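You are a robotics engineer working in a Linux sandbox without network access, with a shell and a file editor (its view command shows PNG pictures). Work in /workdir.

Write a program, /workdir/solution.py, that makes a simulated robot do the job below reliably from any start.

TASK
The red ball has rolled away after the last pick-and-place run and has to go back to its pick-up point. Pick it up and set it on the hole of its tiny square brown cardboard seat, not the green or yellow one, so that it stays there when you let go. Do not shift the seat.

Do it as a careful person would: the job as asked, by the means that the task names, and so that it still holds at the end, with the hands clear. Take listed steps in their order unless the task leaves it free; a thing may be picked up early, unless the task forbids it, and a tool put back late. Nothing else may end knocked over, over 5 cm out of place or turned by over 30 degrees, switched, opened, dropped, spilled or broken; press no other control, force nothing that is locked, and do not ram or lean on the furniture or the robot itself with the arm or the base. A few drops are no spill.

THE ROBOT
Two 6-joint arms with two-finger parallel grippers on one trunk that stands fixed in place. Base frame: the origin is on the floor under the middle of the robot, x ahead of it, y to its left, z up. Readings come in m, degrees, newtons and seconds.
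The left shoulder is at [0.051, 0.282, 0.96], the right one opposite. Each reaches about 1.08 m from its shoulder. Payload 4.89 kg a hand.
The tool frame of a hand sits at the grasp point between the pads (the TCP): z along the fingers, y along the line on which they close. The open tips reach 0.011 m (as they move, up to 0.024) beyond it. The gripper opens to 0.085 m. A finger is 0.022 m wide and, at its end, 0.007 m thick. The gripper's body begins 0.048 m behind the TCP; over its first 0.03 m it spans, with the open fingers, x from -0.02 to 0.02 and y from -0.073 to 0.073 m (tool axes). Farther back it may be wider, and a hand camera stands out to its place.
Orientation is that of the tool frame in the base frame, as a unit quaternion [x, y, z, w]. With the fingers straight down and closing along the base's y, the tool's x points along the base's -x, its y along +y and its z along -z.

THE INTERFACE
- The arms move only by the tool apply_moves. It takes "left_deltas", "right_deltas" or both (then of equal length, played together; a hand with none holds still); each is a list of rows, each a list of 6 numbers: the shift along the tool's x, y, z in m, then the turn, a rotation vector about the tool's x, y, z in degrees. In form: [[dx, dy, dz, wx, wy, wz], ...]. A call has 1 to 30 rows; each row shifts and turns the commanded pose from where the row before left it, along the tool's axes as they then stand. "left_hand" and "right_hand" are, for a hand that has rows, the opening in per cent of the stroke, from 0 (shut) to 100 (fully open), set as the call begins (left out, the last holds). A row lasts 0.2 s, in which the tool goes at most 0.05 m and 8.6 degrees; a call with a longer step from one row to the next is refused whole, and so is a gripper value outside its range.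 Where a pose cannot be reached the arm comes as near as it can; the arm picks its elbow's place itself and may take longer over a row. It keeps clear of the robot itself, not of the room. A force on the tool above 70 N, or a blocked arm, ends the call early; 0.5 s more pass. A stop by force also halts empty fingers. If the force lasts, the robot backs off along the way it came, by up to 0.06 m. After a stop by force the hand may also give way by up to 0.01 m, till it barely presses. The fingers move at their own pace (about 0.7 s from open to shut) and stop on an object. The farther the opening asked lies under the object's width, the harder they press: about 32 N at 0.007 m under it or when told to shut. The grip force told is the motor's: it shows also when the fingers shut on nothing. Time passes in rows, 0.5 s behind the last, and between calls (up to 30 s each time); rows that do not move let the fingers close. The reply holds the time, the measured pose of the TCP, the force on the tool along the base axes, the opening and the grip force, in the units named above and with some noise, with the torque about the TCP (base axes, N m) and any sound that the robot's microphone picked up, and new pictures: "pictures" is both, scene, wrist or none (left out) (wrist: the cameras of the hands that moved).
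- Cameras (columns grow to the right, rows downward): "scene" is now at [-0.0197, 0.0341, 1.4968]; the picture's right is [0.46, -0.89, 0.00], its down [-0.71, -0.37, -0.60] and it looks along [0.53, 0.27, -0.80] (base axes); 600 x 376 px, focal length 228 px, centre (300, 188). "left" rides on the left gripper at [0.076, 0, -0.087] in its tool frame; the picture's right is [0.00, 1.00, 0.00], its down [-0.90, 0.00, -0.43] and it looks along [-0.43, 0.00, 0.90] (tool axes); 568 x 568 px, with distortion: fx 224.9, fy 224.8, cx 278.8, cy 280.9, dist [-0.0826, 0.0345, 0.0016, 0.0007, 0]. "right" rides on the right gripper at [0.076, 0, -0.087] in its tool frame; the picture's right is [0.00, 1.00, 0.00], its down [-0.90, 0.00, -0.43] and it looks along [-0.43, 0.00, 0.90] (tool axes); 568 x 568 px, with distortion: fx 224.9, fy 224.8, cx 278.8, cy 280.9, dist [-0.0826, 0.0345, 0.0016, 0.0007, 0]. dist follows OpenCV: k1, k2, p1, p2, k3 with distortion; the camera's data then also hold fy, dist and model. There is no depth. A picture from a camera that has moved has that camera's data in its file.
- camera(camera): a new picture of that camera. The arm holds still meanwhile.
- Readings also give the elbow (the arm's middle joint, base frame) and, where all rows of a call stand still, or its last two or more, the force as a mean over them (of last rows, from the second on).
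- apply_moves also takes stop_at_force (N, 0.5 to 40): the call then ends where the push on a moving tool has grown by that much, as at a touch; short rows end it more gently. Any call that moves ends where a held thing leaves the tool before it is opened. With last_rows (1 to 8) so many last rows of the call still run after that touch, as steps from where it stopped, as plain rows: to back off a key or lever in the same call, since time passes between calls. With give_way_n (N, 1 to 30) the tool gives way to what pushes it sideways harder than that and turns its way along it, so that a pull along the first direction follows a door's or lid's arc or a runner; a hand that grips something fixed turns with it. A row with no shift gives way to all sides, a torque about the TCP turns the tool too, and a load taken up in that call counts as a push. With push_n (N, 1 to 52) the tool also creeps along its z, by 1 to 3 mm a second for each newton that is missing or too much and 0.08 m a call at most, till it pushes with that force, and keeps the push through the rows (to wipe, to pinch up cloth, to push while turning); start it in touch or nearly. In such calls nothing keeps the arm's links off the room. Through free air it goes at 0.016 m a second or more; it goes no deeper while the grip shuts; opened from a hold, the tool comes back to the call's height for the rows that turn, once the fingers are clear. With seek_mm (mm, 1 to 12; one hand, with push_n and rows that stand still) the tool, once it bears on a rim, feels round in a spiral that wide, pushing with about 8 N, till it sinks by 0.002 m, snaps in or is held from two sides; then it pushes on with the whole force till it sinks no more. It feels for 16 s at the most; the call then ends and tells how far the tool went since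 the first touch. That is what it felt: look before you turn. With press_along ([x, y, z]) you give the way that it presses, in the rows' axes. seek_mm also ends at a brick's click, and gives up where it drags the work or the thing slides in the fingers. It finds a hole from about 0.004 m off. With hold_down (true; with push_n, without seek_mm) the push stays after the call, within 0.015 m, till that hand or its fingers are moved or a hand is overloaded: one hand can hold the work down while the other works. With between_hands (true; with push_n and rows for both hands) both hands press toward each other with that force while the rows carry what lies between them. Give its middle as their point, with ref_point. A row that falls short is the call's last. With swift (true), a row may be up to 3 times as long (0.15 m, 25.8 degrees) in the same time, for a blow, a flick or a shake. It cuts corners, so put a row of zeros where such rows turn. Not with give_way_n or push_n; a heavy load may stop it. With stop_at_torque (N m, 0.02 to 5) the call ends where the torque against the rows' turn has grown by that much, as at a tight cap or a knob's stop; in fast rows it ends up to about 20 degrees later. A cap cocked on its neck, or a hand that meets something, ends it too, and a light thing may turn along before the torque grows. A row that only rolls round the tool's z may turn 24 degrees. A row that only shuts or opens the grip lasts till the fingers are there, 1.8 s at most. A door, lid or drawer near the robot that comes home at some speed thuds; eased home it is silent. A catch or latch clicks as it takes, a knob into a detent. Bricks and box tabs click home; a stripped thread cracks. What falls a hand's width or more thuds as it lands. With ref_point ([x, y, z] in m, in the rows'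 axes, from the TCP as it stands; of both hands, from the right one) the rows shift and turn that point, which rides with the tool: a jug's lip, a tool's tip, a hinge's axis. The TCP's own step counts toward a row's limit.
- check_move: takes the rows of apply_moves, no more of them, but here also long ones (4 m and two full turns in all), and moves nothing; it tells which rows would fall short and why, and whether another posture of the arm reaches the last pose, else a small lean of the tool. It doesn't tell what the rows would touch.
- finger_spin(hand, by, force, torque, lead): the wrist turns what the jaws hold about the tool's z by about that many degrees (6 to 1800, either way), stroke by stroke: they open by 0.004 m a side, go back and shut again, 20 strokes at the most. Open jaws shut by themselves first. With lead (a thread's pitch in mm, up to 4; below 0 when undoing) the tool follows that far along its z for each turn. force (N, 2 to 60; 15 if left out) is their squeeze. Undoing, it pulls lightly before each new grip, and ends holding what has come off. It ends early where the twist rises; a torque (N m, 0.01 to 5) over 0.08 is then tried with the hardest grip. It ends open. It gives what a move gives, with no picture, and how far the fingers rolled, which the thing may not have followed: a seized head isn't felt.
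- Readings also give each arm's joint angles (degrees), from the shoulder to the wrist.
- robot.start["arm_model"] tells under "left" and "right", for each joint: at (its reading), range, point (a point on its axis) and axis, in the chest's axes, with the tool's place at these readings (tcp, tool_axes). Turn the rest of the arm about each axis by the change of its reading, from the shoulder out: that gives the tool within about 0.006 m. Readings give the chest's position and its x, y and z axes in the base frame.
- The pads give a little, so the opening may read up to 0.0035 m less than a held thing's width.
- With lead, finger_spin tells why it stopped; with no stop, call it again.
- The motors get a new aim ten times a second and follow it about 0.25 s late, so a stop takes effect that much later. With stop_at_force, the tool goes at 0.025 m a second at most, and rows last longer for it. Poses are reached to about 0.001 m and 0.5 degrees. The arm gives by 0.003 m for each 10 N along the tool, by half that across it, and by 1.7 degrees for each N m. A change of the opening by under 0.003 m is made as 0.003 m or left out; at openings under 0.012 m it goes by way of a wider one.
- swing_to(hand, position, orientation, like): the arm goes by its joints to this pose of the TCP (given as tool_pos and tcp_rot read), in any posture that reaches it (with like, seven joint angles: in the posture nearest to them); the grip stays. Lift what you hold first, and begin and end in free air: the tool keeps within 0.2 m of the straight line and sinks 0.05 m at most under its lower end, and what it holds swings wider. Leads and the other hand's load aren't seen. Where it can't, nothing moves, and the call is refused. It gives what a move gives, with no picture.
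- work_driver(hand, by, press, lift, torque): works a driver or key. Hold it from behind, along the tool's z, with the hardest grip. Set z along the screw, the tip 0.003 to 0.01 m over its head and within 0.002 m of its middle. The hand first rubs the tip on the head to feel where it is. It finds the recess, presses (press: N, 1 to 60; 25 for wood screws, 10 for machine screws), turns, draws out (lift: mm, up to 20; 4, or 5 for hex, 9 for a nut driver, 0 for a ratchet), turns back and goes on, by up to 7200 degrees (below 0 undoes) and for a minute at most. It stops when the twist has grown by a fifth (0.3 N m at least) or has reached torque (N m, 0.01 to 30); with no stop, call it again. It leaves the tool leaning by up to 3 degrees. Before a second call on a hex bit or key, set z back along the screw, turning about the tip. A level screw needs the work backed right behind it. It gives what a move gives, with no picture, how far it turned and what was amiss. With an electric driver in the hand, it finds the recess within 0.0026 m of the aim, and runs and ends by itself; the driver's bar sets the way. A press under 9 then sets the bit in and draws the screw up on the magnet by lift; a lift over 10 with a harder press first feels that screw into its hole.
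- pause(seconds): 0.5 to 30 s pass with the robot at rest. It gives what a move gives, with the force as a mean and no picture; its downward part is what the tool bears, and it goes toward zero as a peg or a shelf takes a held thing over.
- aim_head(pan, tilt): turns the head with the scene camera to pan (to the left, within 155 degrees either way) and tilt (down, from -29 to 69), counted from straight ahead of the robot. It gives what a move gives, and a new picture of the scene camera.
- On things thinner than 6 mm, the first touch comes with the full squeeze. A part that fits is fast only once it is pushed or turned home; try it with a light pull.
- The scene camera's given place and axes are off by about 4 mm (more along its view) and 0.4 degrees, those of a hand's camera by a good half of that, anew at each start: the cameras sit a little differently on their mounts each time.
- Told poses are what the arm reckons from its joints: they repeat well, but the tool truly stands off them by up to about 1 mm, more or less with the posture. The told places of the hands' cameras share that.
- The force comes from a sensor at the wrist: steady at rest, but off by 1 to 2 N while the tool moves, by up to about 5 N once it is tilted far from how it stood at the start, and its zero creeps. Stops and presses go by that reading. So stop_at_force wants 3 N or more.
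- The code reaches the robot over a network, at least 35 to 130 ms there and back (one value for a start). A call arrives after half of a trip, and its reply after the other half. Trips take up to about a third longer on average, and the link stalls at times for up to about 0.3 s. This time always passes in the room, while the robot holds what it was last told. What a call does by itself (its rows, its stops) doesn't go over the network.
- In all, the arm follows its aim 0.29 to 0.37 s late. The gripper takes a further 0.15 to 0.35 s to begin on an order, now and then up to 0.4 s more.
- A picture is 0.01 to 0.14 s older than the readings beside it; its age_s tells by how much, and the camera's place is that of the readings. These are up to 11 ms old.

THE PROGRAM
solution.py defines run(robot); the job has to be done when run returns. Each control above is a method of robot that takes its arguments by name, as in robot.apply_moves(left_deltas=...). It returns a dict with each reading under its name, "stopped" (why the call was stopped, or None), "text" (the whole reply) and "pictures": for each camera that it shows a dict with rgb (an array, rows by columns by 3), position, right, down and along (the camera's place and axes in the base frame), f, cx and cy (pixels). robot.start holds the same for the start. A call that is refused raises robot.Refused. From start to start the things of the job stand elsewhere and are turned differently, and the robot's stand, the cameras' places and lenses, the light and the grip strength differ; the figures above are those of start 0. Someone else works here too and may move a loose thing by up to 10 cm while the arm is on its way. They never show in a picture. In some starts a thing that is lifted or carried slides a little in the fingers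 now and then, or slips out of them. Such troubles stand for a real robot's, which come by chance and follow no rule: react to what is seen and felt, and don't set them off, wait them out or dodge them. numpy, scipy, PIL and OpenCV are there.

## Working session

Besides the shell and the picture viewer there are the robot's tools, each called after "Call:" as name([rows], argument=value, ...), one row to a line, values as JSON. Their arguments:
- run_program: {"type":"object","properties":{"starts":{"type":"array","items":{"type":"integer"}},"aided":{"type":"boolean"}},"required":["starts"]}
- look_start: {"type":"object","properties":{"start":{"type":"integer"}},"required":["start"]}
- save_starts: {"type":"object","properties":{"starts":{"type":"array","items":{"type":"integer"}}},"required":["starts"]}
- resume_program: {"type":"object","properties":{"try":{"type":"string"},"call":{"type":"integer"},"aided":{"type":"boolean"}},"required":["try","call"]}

Start 0 reads:
time_s: 0.0
left_tool_pos: [0.6199, 0.2508, 1.0598]
left_tcp_rot: [0.0, 1.0, -0.001, 0.001]
left_force: [0.0, 0.0, 0.0]
left_wrist_torque: [0.0, 0.0, 0.0]
left_width: 0.0851
left_gripper_force: 0.0
left_joint angles: [3.5, 11.4, 0.0, 89.6, 101.1, 90.0, 3.5]
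left_elbow: [0.143, 0.4081, 1.3771]
right_tool_pos: [0.7304, -0.2809, 0.9631]
right_tcp_rot: [0.001, 1.0, 0.0, 0.0]
right_force: [0.0, 0.0, 0.0]
right_wrist_torque: [0.0, 0.0, 0.0]
right_width: 0.0851
right_gripper_force: 0.0
right_joint angles: [0.4, 28.3, 0.0, 80.9, 109.2, 90.0, 0.5]
right_elbow: [0.262, -0.411, 1.3339]
chest position: [-0.0001, 0.0001, 0.96]
chest axes: [[1.0, -0.0002, 0.0], [0.0002, 1.0, 0.0], [0.0, 0.0, 1.0]]
head pan, tilt: [27.2, 53.3]
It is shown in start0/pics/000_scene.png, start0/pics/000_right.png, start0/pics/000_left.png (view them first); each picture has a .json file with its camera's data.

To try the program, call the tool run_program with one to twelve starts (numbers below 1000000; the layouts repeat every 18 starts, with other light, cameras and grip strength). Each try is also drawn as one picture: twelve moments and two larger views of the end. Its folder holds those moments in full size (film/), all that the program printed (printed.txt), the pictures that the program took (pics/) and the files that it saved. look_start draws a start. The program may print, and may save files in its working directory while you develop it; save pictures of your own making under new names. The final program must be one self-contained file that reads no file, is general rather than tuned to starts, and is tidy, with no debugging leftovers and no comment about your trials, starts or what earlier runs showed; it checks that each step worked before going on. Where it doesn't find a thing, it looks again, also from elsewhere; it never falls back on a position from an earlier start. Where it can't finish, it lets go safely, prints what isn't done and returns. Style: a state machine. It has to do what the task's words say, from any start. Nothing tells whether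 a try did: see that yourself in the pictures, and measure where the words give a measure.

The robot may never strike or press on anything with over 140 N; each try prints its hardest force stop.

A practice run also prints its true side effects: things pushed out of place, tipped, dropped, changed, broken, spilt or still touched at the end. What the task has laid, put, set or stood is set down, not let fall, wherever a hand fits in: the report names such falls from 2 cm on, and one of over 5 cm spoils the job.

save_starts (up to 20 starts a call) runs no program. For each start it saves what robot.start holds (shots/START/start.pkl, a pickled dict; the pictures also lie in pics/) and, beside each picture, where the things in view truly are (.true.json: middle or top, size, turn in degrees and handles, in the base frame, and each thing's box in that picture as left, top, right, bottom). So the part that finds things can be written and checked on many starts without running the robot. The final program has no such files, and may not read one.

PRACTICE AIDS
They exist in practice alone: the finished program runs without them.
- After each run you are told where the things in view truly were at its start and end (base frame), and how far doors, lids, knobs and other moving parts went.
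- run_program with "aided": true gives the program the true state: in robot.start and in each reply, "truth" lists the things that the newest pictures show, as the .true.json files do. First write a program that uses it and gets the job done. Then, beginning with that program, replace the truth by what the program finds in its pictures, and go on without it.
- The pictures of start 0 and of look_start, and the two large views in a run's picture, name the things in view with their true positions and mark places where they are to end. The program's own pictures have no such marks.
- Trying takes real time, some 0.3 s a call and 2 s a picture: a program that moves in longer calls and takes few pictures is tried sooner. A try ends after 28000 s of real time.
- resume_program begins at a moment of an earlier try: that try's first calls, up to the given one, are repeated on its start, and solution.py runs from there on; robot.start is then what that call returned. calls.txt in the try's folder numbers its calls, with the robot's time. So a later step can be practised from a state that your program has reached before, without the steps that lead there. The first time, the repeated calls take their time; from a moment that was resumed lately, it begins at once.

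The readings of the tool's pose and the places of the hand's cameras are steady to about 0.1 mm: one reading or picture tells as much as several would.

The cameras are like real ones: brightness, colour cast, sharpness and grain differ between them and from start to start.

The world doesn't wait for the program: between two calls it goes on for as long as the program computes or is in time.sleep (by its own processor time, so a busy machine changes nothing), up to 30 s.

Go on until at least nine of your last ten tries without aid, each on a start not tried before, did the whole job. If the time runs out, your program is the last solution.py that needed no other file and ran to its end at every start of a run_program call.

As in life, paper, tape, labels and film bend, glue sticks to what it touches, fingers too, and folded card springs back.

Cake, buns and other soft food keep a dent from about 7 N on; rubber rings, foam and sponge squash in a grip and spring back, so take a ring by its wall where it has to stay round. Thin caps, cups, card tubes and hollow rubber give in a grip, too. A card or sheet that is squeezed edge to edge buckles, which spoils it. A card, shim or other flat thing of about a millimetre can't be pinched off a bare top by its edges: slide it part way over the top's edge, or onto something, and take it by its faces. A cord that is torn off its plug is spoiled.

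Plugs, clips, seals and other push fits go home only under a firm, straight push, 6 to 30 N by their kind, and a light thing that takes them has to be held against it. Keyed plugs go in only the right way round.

```bash
cd /workdir; ls -laR . | head -50; cat start0/pics/*.json
```

```text
.:
total 16
drwxr-xr-x  4 agent agent 4096 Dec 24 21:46 .
drwxr-xr-x 22 root  root  4096 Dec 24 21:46 ..
drwxr-xr-x  2 agent agent 4096 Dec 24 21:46 pics
drwxr-xr-x  3 agent agent 4096 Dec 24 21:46 start0

./pics:
total 8
drwxr-xr-x 2 agent agent 4096 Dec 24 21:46 .
drwxr-xr-x 4 agent agent 4096 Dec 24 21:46 ..

./start0:
total 12
drwxr-xr-x 3 agent agent 4096 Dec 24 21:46 .
drwxr-xr-x 4 agent agent 4096 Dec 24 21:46 ..
drwxr-xr-x 2 agent agent 4096 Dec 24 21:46 pics

./start0/pics:
total 1152
drwxr-xr-x 2 agent agent   4096 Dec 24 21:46 .
drwxr-xr-x 3 agent agent   4096 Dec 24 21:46 ..
-rw-r--r-- 1 agent agent    272 Jan  1  1970 000_left.json
-rw-r--r-- 1 agent agent 418412 Jan  1  1970 000_left.png
-rw-r--r-- 1 agent agent    272 Jan  1  1970 000_right.json
-rw-r--r-- 1 agent agent 412420 Jan  1  1970 000_right.png
-rw-r--r-- 1 agent agent    199 Jan  1  1970 000_scene.json
-rw-r--r-- 1 agent agent 323583 Jan  1  1970 000_scene.png
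{"position": [0.5447, 0.251, 1.1461], "right": [-0.0009, 1.0, 0.0002], "down": [0.9022, 0.0008, 0.4313], "along": [0.4313, 0.0005, -0.9022], "f": 224.9, "cx": 278.8, "cy": 280.9, "fy": 224.8, "dist": [-0.0826, 0.0345, 0.0016, 0.0007, 0], "model": "radial", "age_s": 0.036}{"position": [0.6552, -0.2808, 1.051], "right": [-0.0001, 1.0, 0.0006], "down": [0.903, -0.0002, 0.4296], "along": [0.4296, 0.0006, -0.903], "f": 224.9, "cx": 278.8, "cy": 280.9, "fy": 224.8, "dist": [-0.0826, 0.0345, 0.0016, 0.0007, 0], "model": "radial", "age_s": 0.033}{"position": [-0.0197, 0.0341, 1.4968], "right": [0.4569, -0.8895, 0.0], "down": [-0.7131, -0.3663, -0.5978], "along": [0.5317, 0.2731, -0.8016], "f": 228.5, "cx": 300.0, "cy": 188.0, "age_s": 0.028}
```

View /workdir/start0/pics/000_scene.png

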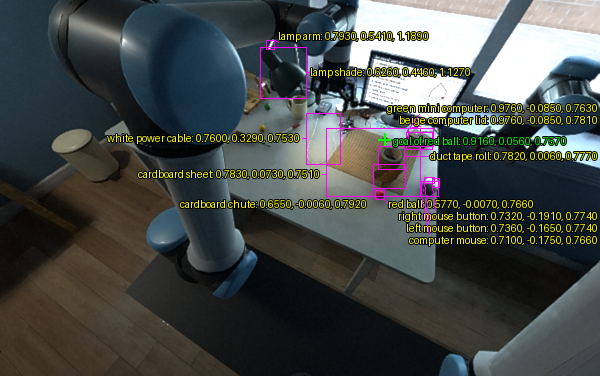

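View /workdir/start0/pics/000_right.png

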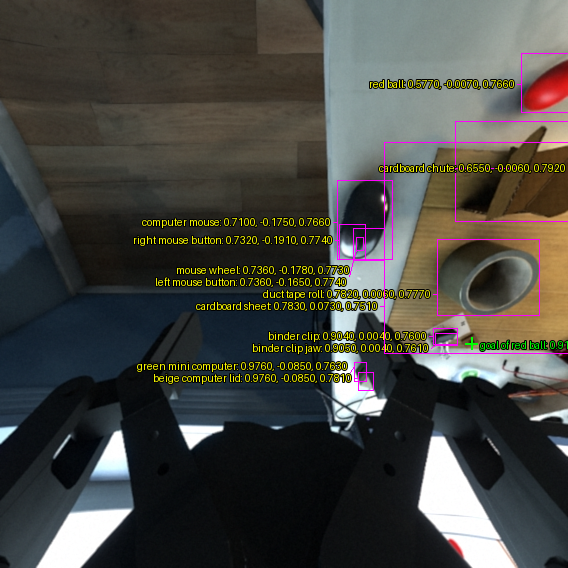

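View /workdir/start0/pics/000_left.png

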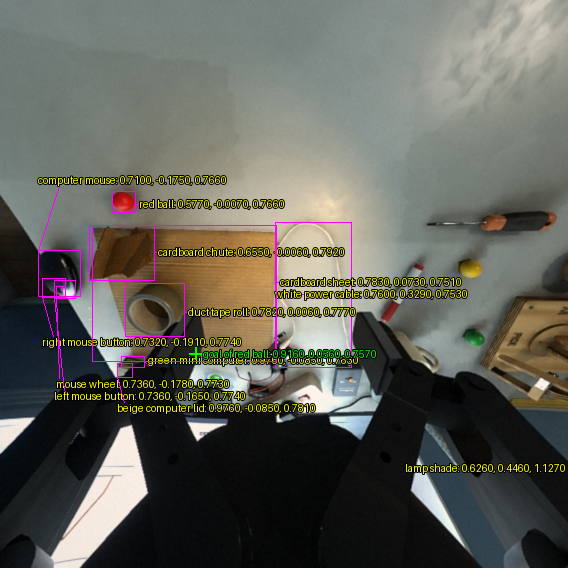

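Call:
save_starts(starts=[0,1,2,3,4,5,6,7,8,9,10,11,12,13,14,15,16,17])

```text
shots/0: start.pkl, pics/000_scene.true.json, pics/000_right.true.json, pics/000_left.true.json
shots/1: start.pkl, pics/000_scene.true.json, pics/000_right.true.json, pics/000_left.true.json
shots/2: start.pkl, pics/000_scene.true.json, pics/000_right.true.json, pics/000_left.true.json
shots/3: start.pkl, pics/000_scene.true.json, pics/000_right.true.json, pics/000_left.true.json
shots/4: start.pkl, pics/000_scene.true.json, pics/000_right.true.json, pics/000_left.true.json
shots/5: start.pkl, pics/000_scene.true.json, pics/000_right.true.json, pics/000_left.true.json
shots/6: start.pkl, pics/000_scene.true.json, pics/000_right.true.json, pics/000_left.true.json
shots/7: start.pkl, pics/000_scene.true.json, pics/000_right.true.json, pics/000_left.true.json
shots/8: start.pkl, pics/000_scene.true.json, pics/000_right.true.json, pics/000_left.true.json
shots/9: start.pkl, pics/000_scene.true.json, pics/000_right.true.json, pics/000_left.true.json
shots/10: start.pkl, pics/000_scene.true.json, pics/000_right.true.json, pics/000_left.true.json
shots/11: start.pkl, pics/000_scene.true.json, pics/000_right.true.json, pics/000_left.true.json
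shots/12: start.pkl, pics/000_scene.true.json, pics/000_right.true.json, pics/000_left.true.json
shots/13: start.pkl, pics/000_scene.true.json, pics/000_right.true.json, pics/000_left.true.json
shots/14: start.pkl, pics/000_scene.true.json, pics/000_right.true.json, pics/000_left.true.json
shots/15: start.pkl, pics/000_scene.true.json, pics/000_right.true.json, pics/000_left.true.json
shots/16: start.pkl, pics/000_scene.true.json, pics/000_right.true.json, pics/000_left.true.json
shots/17: start.pkl, pics/000_scene.true.json, pics/000_right.true.json, pics/000_left.true.json
```

```bash
cd /workdir; ls shots/0 shots/0/pics; cat shots/0/pics/000_scene.true.json; echo; cat shots/0/pics/000_left.true.json; python3 -c "
import pickle
d=pickle.load(open('shots/0/start.pkl','rb'))
for k,v in d.items():
    if k=='pictures':
        for c,p in v.items(): print(c,{a:(b if a!='rgb' else b.shape) for a,b in p.items()})
    else: print(k,repr(v))
"; nproc; python3 -V; pip list 2>/dev/null
```

```text
shots/0:
pics
start.pkl

shots/0/pics:
000_left.json
000_left.png
000_left.true.json
000_right.json
000_right.png
000_right.true.json
000_scene.json
000_scene.png
000_scene.true.json
{"time_s": 0.0, "things": [{"name": "red ball", "centre": [0.577, -0.007, 0.766], "size": [0.033, 0.033, 0.033], "yaw": -15.0, "tilt": 0, "foot_top_z": [0.75, 0.783], "box": [375, 190, 384, 199]}, {"name": "brown ball seat", "top": [0.916, 0.056, 0.757], "size": [0.022, 0.022], "yaw": -48.0}, {"name": "lamp shade", "centre": [0.626, 0.446, 1.127], "handles": [[0.617, 0.467, 1.155]], "moves": "turns", "axis": [-0.93, -0.37, 0.0], "pivot": [0.611, 0.483, 1.177], "now": -0.0, "shut_open": [0.0, -35.0], "box": [260, 47, 306, 98]}, {"name": "right mouse button", "centre": [0.732, -0.191, 0.774], "moves": "slides",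 "axis": [0.0, 0.0, -1.0], "now": -0.0, "shut_open": [0.0, 0.001], "box": [432, 178, 439, 187]}, {"name": "mouse wheel", "centre": [0.736, -0.178, 0.773], "moves": "turns", "axis": [-0.13, -0.99, 0.0], "pivot": [0.736, -0.178, 0.773], "now": 0.0, "shut_open": [0.0, 360.0]}, {"name": "left mouse button", "centre": [0.736, -0.165, 0.774], "moves": "slides", "axis": [0.0, 0.0, -1.0], "now": -0.0, "shut_open": [0.0, 0.001], "box": [424, 177, 434, 183]}, {"name": "computer mouse", "centre": [0.71, -0.175, 0.766], "size": [0.056, 0.1, 0.033], "yaw": -98.0, "tilt": 0, "foot_top_z": [0.75, 0.783], "box": [421, 181, 438, 196]}, {"name": "cardboard chute", "centre": [0.655, -0.006, 0.792], "size": [0.105, 0.088, 0.078], "yaw": -90.0, "tilt": 0, "foot_top_z": [0.753, 0.831], "box": [373, 164, 405, 188]}, {"name": "white power cable", "centre": [0.76, 0.329, 0.753], "corners": [[0.87, 0.274, 0.763], [0.954, 0.42, 0.761], [0.629, 0.328, 0.752], [0.649, 0.261, 0.752]], "top_z": 0.763, "box": [306, 113, 340, 164]}, {"name": "duct tape roll", "centre": [0.782, 0.006, 0.777], "size": [0.096, 0.096, 0.048], "yaw": -90.0, "tilt": 0, "foot_top_z": [0.753, 0.801], "box": [378, 146, 404, 169]}, {"name": "lamp arm", "centre": [0.793, 0.541, 1.189], "handles": [[0.73, 0.521, 1.185]], "moves": "turns", "axis": [-0.3, 0.95, 0.0], "pivot": [0.95, 0.59, 1.2], "now": -0.0, "shut_open": [0.0, 30.0], "box": [266, 40, 274, 49]}, {"name": "beige computer lid", "centre": [0.976, -0.085, 0.781], "size": [0.095, 0.06, 0.01], "yaw": -112.0, "tilt": 0, "foot_top_z": [0.776, 0.787], "box": [408, 128, 433, 146]}, {"name": "green mini computer", "centre": [0.976, -0.085, 0.763], "size": [0.095, 0.06, 0.026], "yaw": -112.0, "tilt": 0, "foot_top_z": [0.75, 0.776], "box": [406, 132, 432, 149]}, {"name": "binder clip",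 "centre": [0.904, 0.004, 0.76], "size": [0.032, 0.024, 0.013], "yaw": -70.0, "tilt": 0, "foot_top_z": [0.753, 0.766]}, {"name": "binder clip jaw", "centre": [0.905, 0.004, 0.761], "moves": "turns", "axis": [0.34, -0.94, 0.0], "pivot": [0.893, 0.0, 0.766], "now": -0.0, "shut_open": [0.0, 28.0]}, {"name": "cardboard sheet", "centre": [0.783, 0.073, 0.751], "size": [0.337, 0.306, 0.003], "yaw": -92.0, "tilt": 0, "foot_top_z": [0.75, 0.753], "box": [326, 128, 420, 196]}]}
{"time_s": 0.0, "things": [{"name": "red ball", "centre": [0.577, -0.007, 0.766], "size": [0.033, 0.033, 0.033], "yaw": -15.0, "tilt": 0, "foot_top_z": [0.75, 0.783], "box": [112, 191, 135, 212]}, {"name": "brown ball seat", "top": [0.916, 0.056, 0.757], "size": [0.022, 0.022], "yaw": -48.0}, {"name": "lamp shade", "centre": [0.626, 0.446, 1.127], "handles": [[0.617, 0.467, 1.155]], "moves": "turns", "axis": [-0.93, -0.37, 0.0], "pivot": [0.611, 0.483, 1.177], "now": -0.0, "shut_open": [0.0, -35.0], "box": [583, 446, 596, 486]}, {"name": "right mouse button", "centre": [0.732, -0.191, 0.774], "moves": "slides", "axis": [0.0, 0.0, -1.0], "now": -0.0, "shut_open": [0.0, 0.001], "box": [42, 278, 65, 297]}, {"name": "mouse wheel", "centre": [0.736, -0.178, 0.773], "moves": "turns", "axis": [-0.13, -0.99, 0.0], "pivot": [0.736, -0.178, 0.773], "now": 0.0, "shut_open": [0.0, 360.0], "box": [56, 286, 62, 293]}, {"name": "left mouse button", "centre": [0.736, -0.165, 0.774], "moves": "slides", "axis": [0.0, 0.0, -1.0], "now": -0.0, "shut_open": [0.0, 0.001], "box": [54, 280, 75, 298]}, {"name": "computer mouse", "centre": [0.71, -0.175, 0.766], "size": [0.056, 0.1, 0.033], "yaw": -98.0, "tilt": 0, "foot_top_z": [0.75, 0.783], "box": [38, 250, 80, 296]}, {"name": "cardboard chute", "centre": [0.655, -0.006, 0.792],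 "size": [0.105, 0.088, 0.078], "yaw": -90.0, "tilt": 0, "foot_top_z": [0.753, 0.831], "box": [89, 225, 154, 280]}, {"name": "white power cable", "centre": [0.76, 0.329, 0.753], "corners": [[0.87, 0.274, 0.763], [0.954, 0.42, 0.761], [0.629, 0.328, 0.752], [0.649, 0.261, 0.752]], "top_z": 0.763, "box": [275, 222, 351, 367]}, {"name": "duct tape roll", "centre": [0.782, 0.006, 0.777], "size": [0.096, 0.096, 0.048], "yaw": -90.0, "tilt": 0, "foot_top_z": [0.753, 0.801], "box": [125, 283, 184, 336]}, {"name": "lamp arm", "centre": [0.793, 0.541, 1.189], "handles": [[0.73, 0.521, 1.185]], "moves": "turns", "axis": [-0.3, 0.95, 0.0], "pivot": [0.95, 0.59, 1.2], "now": -0.0, "shut_open": [0.0, 30.0]}, {"name": "beige computer lid", "centre": [0.976, -0.085, 0.781], "size": [0.095, 0.06, 0.01], "yaw": -112.0, "tilt": 0, "foot_top_z": [0.776, 0.787], "box": [117, 363, 132, 377]}, {"name": "green mini computer", "centre": [0.976, -0.085, 0.763], "size": [0.095, 0.06, 0.026], "yaw": -112.0, "tilt": 0, "foot_top_z": [0.75, 0.776], "box": [121, 356, 144, 367]}, {"name": "binder clip", "centre": [0.904, 0.004, 0.76], "size": [0.032, 0.024, 0.013], "yaw": -70.0, "tilt": 0, "foot_top_z": [0.753, 0.766]}, {"name": "binder clip jaw", "centre": [0.905, 0.004, 0.761], "moves": "turns", "axis": [0.34, -0.94, 0.0], "pivot": [0.893, 0.0, 0.766], "now": -0.0, "shut_open": [0.0, 28.0]}, {"name": "cardboard sheet", "centre": [0.783, 0.073, 0.751], "size": [0.337, 0.306, 0.003], "yaw": -92.0, "tilt": 0, "foot_top_z": [0.75, 0.753], "box": [92, 225, 276, 361]}]}stopped None
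text 'time_s: 0.0\nleft_tool_pos: [0.6199, 0.2508, 1.0598]\nleft_tcp_rot: [0.0, 1.0, -0.001, 0.001]\nleft_force: [0.0, 0.0, 0.0]\nleft_wrist_torque: [0.0, 0.0, 0.0]\nleft_width: 0.0851\nleft_gripper_force: 0.0\nleft_joint angles: [3.5, 11.4, 0.0, 89.6, 101.1, 90.0, 3.5]\nleft_elbow: [0.143, 0.4081, 1.3771]\nright_tool_pos: [0.7304, -0.2809, 0.9631]\nright_tcp_rot: [0.001, 1.0, 0.0, 0.0]\nright_force: [0.0, 0.0, 0.0]\nright_wrist_torque: [0.0, 0.0, 0.0]\nright_width: 0.0851\nright_gripper_force: 0.0\nright_joint angles: [0.4, 28.3, 0.0, 80.9, 109.2, 90.0, 0.5]\nright_elbow: [0.262, -0.411, 1.3339]\nchest position: [-0.0001, 0.0001, 0.96]\nchest axes: [[1.0, -0.0002, 0.0], [0.0002, 1.0, 0.0], [0.0, 0.0, 1.0]]\nhead pan, tilt: [27.2, 53.3]'
time_s 0.0
left_tool_pos [0.6199, 0.2508, 1.0598]
left_tcp_rot [0.0, 1.0, -0.001, 0.001]
left_force [0.0, 0.0, 0.0]
left_wrist_torque [0.0, 0.0, 0.0]
left_width 0.0851
left_gripper_force 0.0
left_joint angles [3.5, 11.4, 0.0, 89.6, 101.1, 90.0, 3.5]
left_elbow [0.143, 0.4081, 1.3771]
right_tool_pos [0.7304, -0.2809, 0.9631]
right_tcp_rot [0.001, 1.0, 0.0, 0.0]
right_force [0.0, 0.0, 0.0]
right_wrist_torque [0.0, 0.0, 0.0]
right_width 0.0851
right_gripper_force 0.0
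right_joint angles [0.4, 28.3, 0.0, 80.9, 109.2, 90.0, 0.5]
right_elbow [0.262, -0.411, 1.3339]
chest position [-0.0001, 0.0001, 0.96]
chest axes [[1.0, -0.0002, 0.0], [0.0002, 1.0, 0.0], [0.0, 0.0, 1.0]]
head pan, tilt [27.2, 53.3]
scene {'position': array([-0.0197,  0.0341,  1.4968]), 'right': array([ 0.4569, -0.8895,  0.    ]), 'down': array([-0.7131, -0.3663, -0.5978]), 'along': array([ 0.5317,  0.2731, -0.8016]), 'f': 228.5, 'cx': 300.0, 'cy': 188.0, 'age_s': 0.028, 'rgb': (376, 600, 3)}
right {'position': array([ 0.6552, -0.2808,  1.051 ]), 'right': array([-1.e-04,  1.e+00,  6.e-04]), 'down': array([ 9.030e-01, -2.000e-04,  4.296e-01]), 'along': array([ 4.296e-01,  6.000e-04, -9.030e-01]), 'f': 224.9, 'cx': 278.8, 'cy': 280.9, 'fy': 224.8, 'dist': array([-0.0826,  0.0345,  0.0016,  0.0007,  0.    ]), 'model': 'radial', 'age_s': 0.033, 'rgb': (568, 568, 3)}
left {'position': array([0.5447, 0.251 , 1.1461]), 'right': array([-9.e-04,  1.e+00,  2.e-04]), 'down': array([9.022e-01, 8.000e-04, 4.313e-01]), 'along': array([ 4.313e-01,  5.000e-04, -9.022e-01]), 'f': 224.9, 'cx': 278.8, 'cy': 280.9, 'fy': 224.8, 'dist': array([-0.0826,  0.0345,  0.0016,  0.0007,  0.    ]), 'model': 'radial', 'age_s': 0.036, 'rgb': (568, 568, 3)}
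arm_model {'left': {'at': [3.54, 11.38, 0.0, 89.63, 101.08, 89.95, 3.55], 'range': [[-170.0, 170.0], [-95.0, 112.0], [0.0, 0.0], [2.0, 164.0], [-66.0, 273.0], [-170.0, 170.0], [-175.0, 175.0]], 'point': [[0.06, 0.42, 0.0], [0.0515, 0.2823, 0.0], [0.0515, 0.2823, 0.0], [0.1433, 0.4078, 0.4166], [0.5273, 0.3841, 0.3418], [0.5195, 0.2573, 0.3418], [0.6194, 0.251, 0.2419]], 'axis': [[0.0, 0.0, -1.0], [0.0617, 0.9981, 0.0], [0.0, 0.0, 0.0], [0.0617, 0.9981, 0.0], [-0.0617, -0.9981, 0.0], [0.9981, -0.0617, 0.0013], [-0.0012, 0.0009, 1.0]], 'slides': [False, False, False, False, False, False, False], 'tcp': [0.6196, 0.2509, 0.0999], 'tool_axes': [[-1.0, -0.0002, -0.0012], [-0.0002, 1.0, -0.0009], [0.0012, -0.0009, -1.0]]}, 'right': {'at': [0.45, 28.33, 0.0, 80.9, 109.19, 90.02, 0.49], 'range': [[-170.0, 170.0], [-95.0, 112.0], [0.0, 0.0], [2.0, 164.0], [-66.0, 273.0], [-170.0, 170.0], [-175.0, 175.0]], 'point': [[0.06, -0.42, 0.0], [0.0589, -0.282, 0.0], [0.0589, -0.282, 0.0], [0.2616, -0.4114, 0.3741], [0.6317, -0.4086, 0.245], [0.6308, -0.2816, 0.245], [0.7307, -0.2808, 0.145]], 'axis': [[0.0, 0.0, 1.0], [-0.0078, 1.0, 0.0], [0.0, 0.0, 0.0], [-0.0078, 1.0, 0.0], [0.0078, -1.0, 0.0], [-1.0, -0.0078, 0.0006], [-0.0006, -0.0003, -1.0]], 'slides': [False, False, False, False, False, False, False], 'tcp': [0.7306, -0.2809, 0.0029], 'tool_axes': [[-1.0, 0.0007, 0.0006], [0.0007, 1.0, -0.0003], [-0.0006, -0.0003, -1.0]]}}
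2
Python 3.13.15
```

```bash
cd /workdir; python3 -c "
import pickle,json
for s in range(18):
    d=pickle.load(open(f'shots/{s}/start.pkl','rb'))
    print('---',s,'L',d['left_tool_pos'],d['left_tcp_rot'],'R',d['right_tool_pos'],d['right_tcp_rot'],'chest',d['chest position'],d['head pan, tilt'])
    th={}
    for c in ['scene','left','right']:
        for t in json.load(open(f'shots/{s}/pics/000_{c}.true.json'))['things']:
            th.setdefault(t['name'],t)
    for n,t in th.items():
        if n in('mouse wheel','left mouse button','right mouse button','binder clip jaw','beige computer lid'): continue
        print('   ',n,t.get('centre',t.get('top')),t.get('size'),t.get('yaw'))
" | head -230; python3 -c "
import cv2,scipy,numpy,PIL;print(cv2.__version__,scipy.__version__,numpy.__version__,PIL.__version__)"; python3 -c "import matplotlib"; python3 -c "import torch"; python3 -c "import sklearn"
```

```text
--- 0 L [0.6199, 0.2508, 1.0598] [0.0, 1.0, -0.001, 0.001] R [0.7304, -0.2809, 0.9631] [0.001, 1.0, 0.0, 0.0] chest [-0.0001, 0.0001, 0.96] [27.2, 53.3]
    red ball [0.577, -0.007, 0.766] [0.033, 0.033, 0.033] -15.0
    brown ball seat [0.916, 0.056, 0.757] [0.022, 0.022] -48.0
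    lamp shade [0.626, 0.446, 1.127] None None
    computer mouse [0.71, -0.175, 0.766] [0.056, 0.1, 0.033] -98.0
    cardboard chute [0.655, -0.006, 0.792] [0.105, 0.088, 0.078] -90.0
    white power cable [0.76, 0.329, 0.753] None None
    duct tape roll [0.782, 0.006, 0.777] [0.096, 0.096, 0.048] -90.0
    lamp arm [0.793, 0.541, 1.189] None None
    green mini computer [0.976, -0.085, 0.763] [0.095, 0.06, 0.026] -112.0
    binder clip [0.904, 0.004, 0.76] [0.032, 0.024, 0.013] -70.0
    cardboard sheet [0.783, 0.073, 0.751] [0.337, 0.306, 0.003] -92.0
--- 1 L [0.5197, 0.2098, 0.9594] [0.0, 1.0, 0.0, 0.0] R [0.6342, -0.2907, 1.0401] [0.001, 1.0, 0.0, 0.0] chest [-0.0001, 0.0001, 0.9601] [-15.3, 41.9]
    red ball [0.591, -0.004, 0.766] [0.033, 0.033, 0.033] 10.0
    brown ball seat [0.916, -0.044, 0.757] [0.022, 0.022] -48.0
    lamp shade [0.626, 0.346, 1.127] None None
    computer mouse [0.71, -0.275, 0.766] [0.056, 0.1, 0.033] -98.0
    cardboard chute [0.655, -0.106, 0.792] [0.105, 0.088, 0.078] -90.0
    white power cable [0.76, 0.229, 0.753] None None
    duct tape roll [0.782, -0.094, 0.777] [0.096, 0.096, 0.048] -90.0
    marker pen [0.76, 0.4, 0.759] [0.135, 0.02, 0.018] -20.0
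    cross screwdriver [0.615, 0.52, 0.765] [0.204, 0.034, 0.031] -87.0
    three-pin coupler [0.864, 0.16, 0.751] [0.013, 0.008, 0.003] -50.0
    yellow ball [0.7, 0.52, 0.77] [0.033, 0.033, 0.033] -90.0
    cardboard sheet [0.783, -0.027, 0.751] [0.337, 0.306, 0.003] -92.0
    yellow ball seat [0.7, 0.52, 0.752] [0.023, 0.023, 0.004] -70.0
--- 2 L [0.5162, 0.2188, 1.0517] [0.001, 1.0, 0.0, 0.0] R [0.6263, -0.277, 0.9743] [0.0, 1.0, 0.0, 0.0] chest [-0.0001, 0.0001, 0.9601] [-2.9, 33.0]
    red ball [0.669, 0.049, 0.766] [0.033, 0.033, 0.033] -149.0
    brown ball seat [1.016, 0.056, 0.757] [0.022, 0.022] -48.0
    computer mouse [0.81, -0.175, 0.766] [0.056, 0.1, 0.033] -98.0
    lamp shade [0.726, 0.446, 1.127] None None
    cardboard chute [0.755, -0.006, 0.792] [0.105, 0.088, 0.078] -90.0
    duct tape roll [0.882, 0.006, 0.777] [0.096, 0.096, 0.048] -90.0
--- 3 L [0.5504, 0.1069, 0.9854] [0.0, 1.0, 0.0, 0.0] R [0.6277, -0.4244, 1.0142] [0.0, 1.0, 0.0, 0.0] chest [0.0001, 0.0001, 0.9601] [-7.1, 31.2]
    red ball [0.717, -0.152, 0.766] [0.033, 0.033, 0.033] -122.0
    brown ball seat [1.066, -0.094, 0.757] [0.022, 0.022] -48.0
    lamp shade [0.776, 0.296, 1.127] None None
    computer mouse [0.86, -0.325, 0.766] [0.056, 0.1, 0.033] -98.0
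    cardboard chute [0.805, -0.156, 0.792] [0.105, 0.088, 0.078] -90.0
    white power cable [0.91, 0.179, 0.753] None None
--- 4 L [0.6328, 0.2255, 1.0434] [0.0, 1.0, 0.001, 0.0] R [0.5266, -0.1921, 1.0342] [0.0, 1.0, 0.0, 0.0] chest [0.0, -0.0, 0.96] [-18.0, 48.1]
    red ball [0.584, -0.05, 0.766] [0.033, 0.033, 0.033] 0.0
    brown ball seat [0.966, 0.006, 0.757] [0.022, 0.022] -48.0
    lamp shade [0.676, 0.396, 1.127] None None
    cardboard chute [0.705, -0.056, 0.792] [0.105, 0.088, 0.078] -90.0
    white power cable [0.81, 0.279, 0.753] None None
    computer mouse [0.76, -0.225, 0.766] [0.056, 0.1, 0.033] -98.0
    lamp arm [0.843, 0.491, 1.189] None None
    marker pen [0.81, 0.45, 0.759] [0.135, 0.02, 0.018] -20.0
    three-pin coupler [0.914, 0.21, 0.751] [0.013, 0.008, 0.003] -50.0
    cardboard sheet [0.833, 0.022, 0.751] [0.337, 0.306, 0.003] -92.0
    white power plug [0.934, 0.214, 0.763] [0.013, 0.013, 0.038] -125.0
    duct tape roll [0.832, -0.044, 0.777] [0.096, 0.096, 0.048] -90.0
    controller board [0.977, 0.205, 0.768] [0.073, 0.074, 0.036] -35.0
--- 5 L [0.545, 0.2429, 0.9981] [0.0, 1.0, 0.0, 0.0] R [0.6098, -0.2626, 0.9762] [0.0, 1.0, 0.0, 0.001] chest [0.0001, 0.0001, 0.9599] [24.2, 49.3]
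    red ball [0.476, 0.045, 0.766] [0.033, 0.033, 0.033] -143.0
    brown ball seat [0.866, 0.006, 0.757] [0.022, 0.022] -48.0
    lamp shade [0.576, 0.396, 1.127] None None
    computer mouse [0.66, -0.225, 0.766] [0.056, 0.1, 0.033] -98.0
    cardboard chute [0.605, -0.056, 0.792] [0.105, 0.088, 0.078] -90.0
    white power cable [0.71, 0.279, 0.753] None None
    duct tape roll [0.732, -0.044, 0.777] [0.096, 0.096, 0.048] -90.0
    marker pen [0.71, 0.45, 0.759] [0.135, 0.02, 0.018] -20.0
    three-pin coupler [0.814, 0.21, 0.751] [0.013, 0.008, 0.003] -50.0
    mouse receiver plug [0.9, -0.175, 0.767] [0.014, 0.007, 0.02] -22.0
    lamp arm [0.743, 0.491, 1.189] None None
    white power plug [0.834, 0.214, 0.763] [0.013, 0.013, 0.038] -125.0
    three-pin plug [0.822, 0.201, 0.751] [0.008, 0.003, 0.02] 40.0
--- 6 L [0.6272, 0.198, 1.0374] [0.0, 1.0, 0.0, -0.001] R [0.6154, -0.3323, 1.0568] [0.001, 1.0, 0.0, 0.001] chest [0.0001, 0.0, 0.9601] [-27.7, 48.0]
    red ball [0.49, -0.028, 0.766] [0.033, 0.033, 0.033] -101.0
    brown ball seat [0.866, 0.006, 0.757] [0.022, 0.022] -48.0
    lamp shade [0.576, 0.396, 1.127] None None
    white power cable [0.71, 0.279, 0.753] None None
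    computer mouse [0.66, -0.225, 0.766] [0.056, 0.1, 0.033] -98.0
    three-pin coupler [0.814, 0.21, 0.751] [0.013, 0.008, 0.003] -50.0
    white power plug [0.834, 0.214, 0.763] [0.013, 0.013, 0.038] -125.0
    three-pin plug [0.822, 0.201, 0.751] [0.008, 0.003, 0.02] 40.0
    cardboard sheet [0.733, 0.023, 0.751] [0.337, 0.306, 0.003] -92.0
    cardboard chute [0.605, -0.056, 0.792] [0.105, 0.088, 0.078] -90.0
    duct tape roll [0.732, -0.044, 0.777] [0.096, 0.096, 0.048] -90.0
    brown jumper wire [0.918, 0.16, 0.809] None None
    red jumper wire [0.918, 0.164, 0.809] None None
--- 7 L [0.6239, 0.3535, 1.0552] [0.0, 1.0, 0.0, 0.0] R [0.5916, -0.2257, 0.9905] [0.0, 1.0, 0.0, 0.0] chest [-0.0, 0.0, 0.9601] [-2.4, 34.5]
    red ball [0.667, 0.044, 0.766] [0.033, 0.033, 0.033] 32.0
    brown ball seat [1.016, 0.056, 0.757] [0.022, 0.022] -48.0
    lamp shade [0.726, 0.446, 1.127] None None
    computer mouse [0.81, -0.175, 0.766] [0.056, 0.1, 0.033] -98.0
    cardboard chute [0.755, -0.006, 0.792] [0.105, 0.088, 0.078] -90.0
    white power cable [0.86, 0.329, 0.753] None None
    marker pen [0.86, 0.5, 0.759] [0.135, 0.02, 0.018] -20.0
    cross screwdriver [0.715, 0.62, 0.765] [0.204, 0.034, 0.031] -87.0
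    yellow ball [0.8, 0.62, 0.77] [0.033, 0.033, 0.033] -90.0
    duct tape roll [0.882, 0.006, 0.777] [0.096, 0.096, 0.048] -90.0
    yellow ball seat [0.8, 0.62, 0.752] [0.023, 0.023, 0.004] -70.0
--- 8 L [0.5865, 0.3255, 1.0696] [0.001, 1.0, 0.0, 0.002] R [0.6421, -0.1819, 1.0211] [0.0, 1.0, 0.0, 0.0] chest [0.0001, 0.0001, 0.96] [14.7, 49.4]
    red ball [0.531, 0.039, 0.766] [0.033, 0.033, 0.033] 29.0
    brown ball seat [0.916, 0.106, 0.757] [0.022, 0.022] -48.0
    lamp shade [0.626, 0.496, 1.127] None None
    computer mouse [0.71, -0.125, 0.766] [0.056, 0.1, 0.033] -98.0
    cardboard chute [0.655, 0.044, 0.792] [0.105, 0.088, 0.078] -90.0
    lamp arm [0.793, 0.591, 1.189] None None
    white power cable [0.76, 0.379, 0.753] None None
    duct tape roll [0.782, 0.056, 0.777] [0.096, 0.096, 0.048] -90.0
    mouse receiver plug [0.95, -0.075, 0.767] [0.014, 0.007, 0.02] -22.0
    marker pen [0.76, 0.55, 0.759] [0.135, 0.02, 0.018] -20.0
    three-pin coupler [0.864, 0.31, 0.751] [0.013, 0.008, 0.003] -50.0
    cardboard sheet [0.783, 0.123, 0.751] [0.337, 0.306, 0.003] -92.0
    white power plug [0.884, 0.314, 0.763] [0.013, 0.013, 0.038] -125.0
--- 9 L [0.5346, 0.1681, 0.9765] [0.0, 1.0, 0.0, 0.0] R [0.5693, -0.3462, 1.0542] [0.002, 1.0, 0.0, 0.0] chest [-0.0, -0.0001, 0.96] [-11.2, 52.8]
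    red ball [0.513, -0.174, 0.766] [0.033, 0.033, 0.033] -149.0
    brown ball seat [0.866, -0.094, 0.757] [0.022, 0.022] -48.0
    lamp shade [0.576, 0.296, 1.127] None None
    white power cable [0.71, 0.179, 0.753] None None
    computer mouse [0.66, -0.325, 0.766] [0.056, 0.1, 0.033] -98.0
    cardboard chute [0.605, -0.156, 0.792] [0.105, 0.088, 0.078] -90.0
    marker pen [0.71, 0.35, 0.759] [0.135, 0.02, 0.018] -20.0
    three-pin coupler [0.814, 0.11, 0.751] [0.013, 0.008, 0.003] -50.0
    white power plug [0.834, 0.114, 0.763] [0.013, 0.013, 0.038] -125.0
    lamp arm [0.743, 0.391, 1.189] None None
    three-pin plug [0.822, 0.101, 0.751] [0.008, 0.003, 0.02] 40.0
    duct tape roll [0.732, -0.144, 0.777] [0.096, 0.096, 0.048] -90.0
    cross screwdriver [0.565, 0.47, 0.765] [0.204, 0.034, 0.031] -87.0
    yellow ball [0.65, 0.47, 0.77] [0.033, 0.033, 0.033] -90.0
--- 10 L [0.5477, 0.1204, 0.9635] [0.0, 1.0, 0.0, 0.0] R [0.5298, -0.29, 1.0027] [0.0, 1.0, 0.0, 0.0] chest [0.0002, 0.0001, 0.9601] [-11.5, 47.8]
    red ball [0.565, -0.131, 0.766] [0.033, 0.033, 0.033] -166.0
    brown ball seat [0.966, -0.044, 0.757] [0.022, 0.022] -48.0
    lamp shade [0.676, 0.346, 1.127] None None
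    computer mouse [0.76, -0.275, 0.766] [0.056, 0.1, 0.033] -98.0
    cardboard chute [0.705, -0.106, 0.792] [0.105, 0.088, 0.078] -90.0
    white power cable [0.81, 0.229, 0.753] None None
    cardboard sheet [0.833, -0.027, 0.751] [0.337, 0.306, 0.003] -92.0
    duct tape roll [0.832, -0.094, 0.777] [0.096, 0.096, 0.048] -90.0
    three-pin coupler [0.914, 0.161, 0.751] [0.013, 0.008, 0.003] -50.0
    three-pin plug [0.922, 0.152, 0.751] [0.008, 0.003, 0.02] 40.0
    marker pen [0.81, 0.4, 0.759] [0.135, 0.02, 0.018] -20.0
    white power plug [0.934, 0.164, 0.763] [0.013, 0.013, 0.038] -125.0
--- 11 L [0.5265, 0.1924, 0.9993] [0.0, 1.0, 0.0, 0.0] R [0.7313, -0.3351, 0.9812] [0.0, 1.0, 0.0, 0.0] chest [0.0001, -0.0001, 0.96] [-1.8, 53.8]
    red ball [0.527, -0.002, 0.766] [0.033, 0.033, 0.033] -20.0
    brown ball seat [0.916, 0.006, 0.757] [0.022, 0.022] -48.0
    computer mouse [0.71, -0.225, 0.766] [0.056, 0.1, 0.033] -98.0
    lamp shade [0.626, 0.396, 1.127] None None
    cardboard chute [0.655, -0.056, 0.792] [0.105, 0.088, 0.078] -90.0
    white power cable [0.76, 0.279, 0.753] None None
    duct tape roll [0.782, -0.044, 0.777] [0.096, 0.096, 0.048] -90.0
    monitor power button [1.015, -0.16, 0.834] None None
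    green mini computer [0.976, -0.135, 0.763] [0.095, 0.06, 0.026] -112.0
    cardboard sheet [0.783, 0.023, 0.751] [0.337, 0.306, 0.003] -92.0
    binder clip [0.904, -0.046, 0.76] [0.032, 0.024, 0.013] -70.0
--- 12 L [0.6543, 0.3217, 1.0467] [0.0, 1.0, 0.0, 0.0] R [0.6364, -0.1999, 1.0063] [0.0, 1.0, 0.0, 0.0] chest [0.0, -0.0, 0.96] [19.1, 52.4]
    red ball [0.526, 0.066, 0.766] [0.033, 0.033, 0.033] 33.0
    brown ball seat [0.916, 0.106, 0.757] [0.022, 0.022] -48.0
    lamp shade [0.626, 0.496, 1.127] None None
    computer mouse [0.71, -0.125, 0.766] [0.056, 0.1, 0.033] -98.0
    white power cable [0.76, 0.379, 0.753] None None
    cardboard chute [0.655, 0.044, 0.792] [0.105, 0.088, 0.078] -90.0
    lamp arm [0.793, 0.591, 1.189] None None
    three-pin coupler [0.864, 0.31, 0.751] [0.013, 0.008, 0.003] -50.0
    white power plug [0.884, 0.314, 0.763] [0.013, 0.013, 0.038] -125.0
    three-pin plug [0.872, 0.301, 0.751] [0.008, 0.003, 0.02] 40.0
    duct tape roll [0.782, 0.056, 0.777] [0.096, 0.096, 0.048] -90.0
    cardboard sheet [0.783, 0.123, 0.751] [0.337, 0.306, 0.003] -92.0
    marker pen [0.76, 0.55, 0.759] [0.135, 0.02, 0.018] -20.0
--- 13 L [0.5216, 0.2053, 0.9883] [0.0, 1.0, 0.0, 0.0] R [0.6261, -0.354, 0.9956] [0.0, 1.0, 0.0, 0.0] chest [-0.0001, 0.0001, 0.96] [-1.0, 42.3]
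    red ball [0.561, -0.021, 0.766] [0.033, 0.033, 0.033] -138.0
    brown ball seat [0.966, -0.044, 0.757] [0.022, 0.022] -48.0
    lamp shade [0.676, 0.346, 1.127] None None
    computer mouse [0.76, -0.275, 0.766] [0.056, 0.1, 0.033] -98.0
    cardboard chute [0.705, -0.106, 0.792] [0.105, 0.088, 0.078] -90.0
    white power cable [0.81, 0.229, 0.753] None None
    duct tape roll [0.832, -0.094, 0.777] [0.096, 0.096, 0.048] -90.0
    marker pen [0.81, 0.4, 0.759] [0.135, 0.02, 0.018] -20.0
    cross screwdriver [0.665, 0.52, 0.765] [0.204, 0.034, 0.031] -87.0
    yellow ball [0.75, 0.52, 0.77] [0.033, 0.033, 0.033] -90.0
    lamp arm [0.843, 0.441, 1.189] None None
--- 14 L [0.5302, 0.1803, 1.051] [0.0, 1.0, 0.0, 0.0] R [0.5271, -0.348, 1.0024] [0.0, 1.0, 0.0, 0.0] chest [-0.0001, 0.0, 0.9601] [0.1, 45.6]
    red ball [0.619, -0.1, 0.766] [0.033, 0.033, 0.033] 78.0
    brown ball seat [0.966, -0.044, 0.757] [0.022, 0.022] -48.0
    lamp shade [0.676, 0.346, 1.127] None None
    computer mouse [0.76, -0.275, 0.766] [0.056, 0.1, 0.033] -98.0
    cardboard chute [0.705, -0.106, 0.792] [0.105, 0.088, 0.078] -90.0
    white power cable [0.81, 0.229, 0.753] None None
    lamp arm [0.843, 0.441, 1.189] None None
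--- 15 L [0.5782, 0.223, 0.9671] [0.0, 1.0, 0.0, 0.001] R [0.5286, -0.2873, 1.0129] [0.0, 1.0, 0.0, 0.0] chest [0.0001, -0.0001, 0.9599] [-1.7, 42.7]
    red ball [0.523, -0.062, 0.766] [0.033, 0.033, 0.033] 142.0
    brown ball seat [0.916, 0.006, 0.757] [0.022, 0.022] -48.0
    lamp shade [0.626, 0.396, 1.127] None None
    white power cable [0.76, 0.279, 0.753] None None
    computer mouse [0.71, -0.225, 0.766] [0.056, 0.1, 0.033] -98.0
    cardboard chute [0.655, -0.056, 0.792] [0.105, 0.088, 0.078] -90.0
    three-pin coupler [0.864, 0.211, 0.751] [0.013, 0.008, 0.003] -50.0
    cardboard sheet [0.783, 0.023, 0.751] [0.337, 0.306, 0.003] -92.0
    marker pen [0.76, 0.45, 0.759] [0.135, 0.02, 0.018] -20.0
    three-pin plug [0.872, 0.202, 0.751] [0.008, 0.003, 0.02] 40.0
    white power plug [0.884, 0.214, 0.763] [0.013, 0.013, 0.038] -125.0
    duct tape roll [0.782, -0.044, 0.777] [0.096, 0.096, 0.048] -90.0
    controller board [0.927, 0.205, 0.768] [0.073, 0.074, 0.036] -35.0
--- 16 L [0.553, 0.2373, 0.9979] [0.0, 1.0, 0.004, 0.0] R [0.5419, -0.1435, 1.0289] [0.0, 1.0, 0.0, 0.0] chest [-0.0001, 0.0001, 0.9601] [27.7, 58.1]
    red ball [0.565, 0.037, 0.766] [0.033, 0.033, 0.033] 162.0
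    brown ball seat [0.966, 0.056, 0.757] [0.022, 0.022] -48.0
    lamp shade [0.676, 0.446, 1.127] None None
    cardboard chute [0.705, -0.006, 0.792] [0.105, 0.088, 0.078] -90.0
    computer mouse [0.76, -0.175, 0.766] [0.056, 0.1, 0.033] -98.0
    white power cable [0.81, 0.329, 0.753] None None
    cardboard sheet [0.833, 0.072, 0.751] [0.337, 0.306, 0.003] -92.0
    duct tape roll [0.832, 0.006, 0.777] [0.096, 0.096, 0.048] -90.0
    three-pin coupler [0.914, 0.26, 0.751] [0.013, 0.008, 0.003] -50.0
    marker pen [0.81, 0.5, 0.759] [0.135, 0.02, 0.018] -20.0
    white power plug [0.934, 0.264, 0.763] [0.013, 0.013, 0.038] -125.0
--- 17 L [0.5979, 0.2545, 0.9606] [0.0, 1.0, 0.0, 0.0] R [0.7262, -0.3121, 0.9918] [0.0, 1.0, 0.0, 0.0] chest [0.0002, -0.0001, 0.9601] [-19.1, 37.1]
    red ball [0.564, 0.028, 0.766] [0.033, 0.033, 0.033] 129.0
    brown ball seat [0.966, 0.056, 0.757] [0.022, 0.022] -48.0
    lamp shade [0.676, 0.446, 1.127] None None
    computer mouse [0.76, -0.175, 0.766] [0.056, 0.1, 0.033] -98.0
    white power cable [0.81, 0.329, 0.753] None None
    cardboard chute [0.705, -0.006, 0.792] [0.105, 0.088, 0.078] -90.0
    cardboard sheet [0.833, 0.072, 0.751] [0.337, 0.306, 0.003] -92.0
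    three-pin coupler [0.914, 0.26, 0.751] [0.013, 0.008, 0.003] -50.0
    marker pen [0.81, 0.5, 0.759] [0.135, 0.02, 0.018] -20.0
    three-pin plug [0.922, 0.251, 0.751] [0.008, 0.003, 0.02] 40.0
    duct tape roll [0.832, 0.006, 0.777] [0.096, 0.096, 0.048] -90.0
    white power plug [0.934, 0.264, 0.763] [0.013, 0.013, 0.038] -125.0
    monitor power button [1.065, -0.11, 0.834] None None
4.12.0 1.16.1 2.3.5 12.3.0Traceback (most recent call last):
  File "<string>", line 1, in <module>
    import matplotlib
ModuleNotFoundError: No module named 'matplotlib'
Traceback (most recent call last):
  File "<string>", line 1, in <module>
    import torch
ModuleNotFoundError: No module named 'torch'
Traceback (most recent call last):
  File "<string>", line 1, in <module>
    import sklearn
ModuleNotFoundError: No module named 'sklearn'
```

```bash
cd /workdir; mkdir -p v; python3 -c "
from PIL import Image
for k,cam in enumerate(['scene']):
  for part in range(2):
    M=Image.new('RGB',(1800,376*3))
    for i in range(9):
        M.paste(Image.open(f'shots/{part*9+i}/pics/000_{cam}.png'),(600*(i%3),376*(i//3)))
    M.save(f'v/m_{cam}{part}.png')
"
```

```text
(no output)
```

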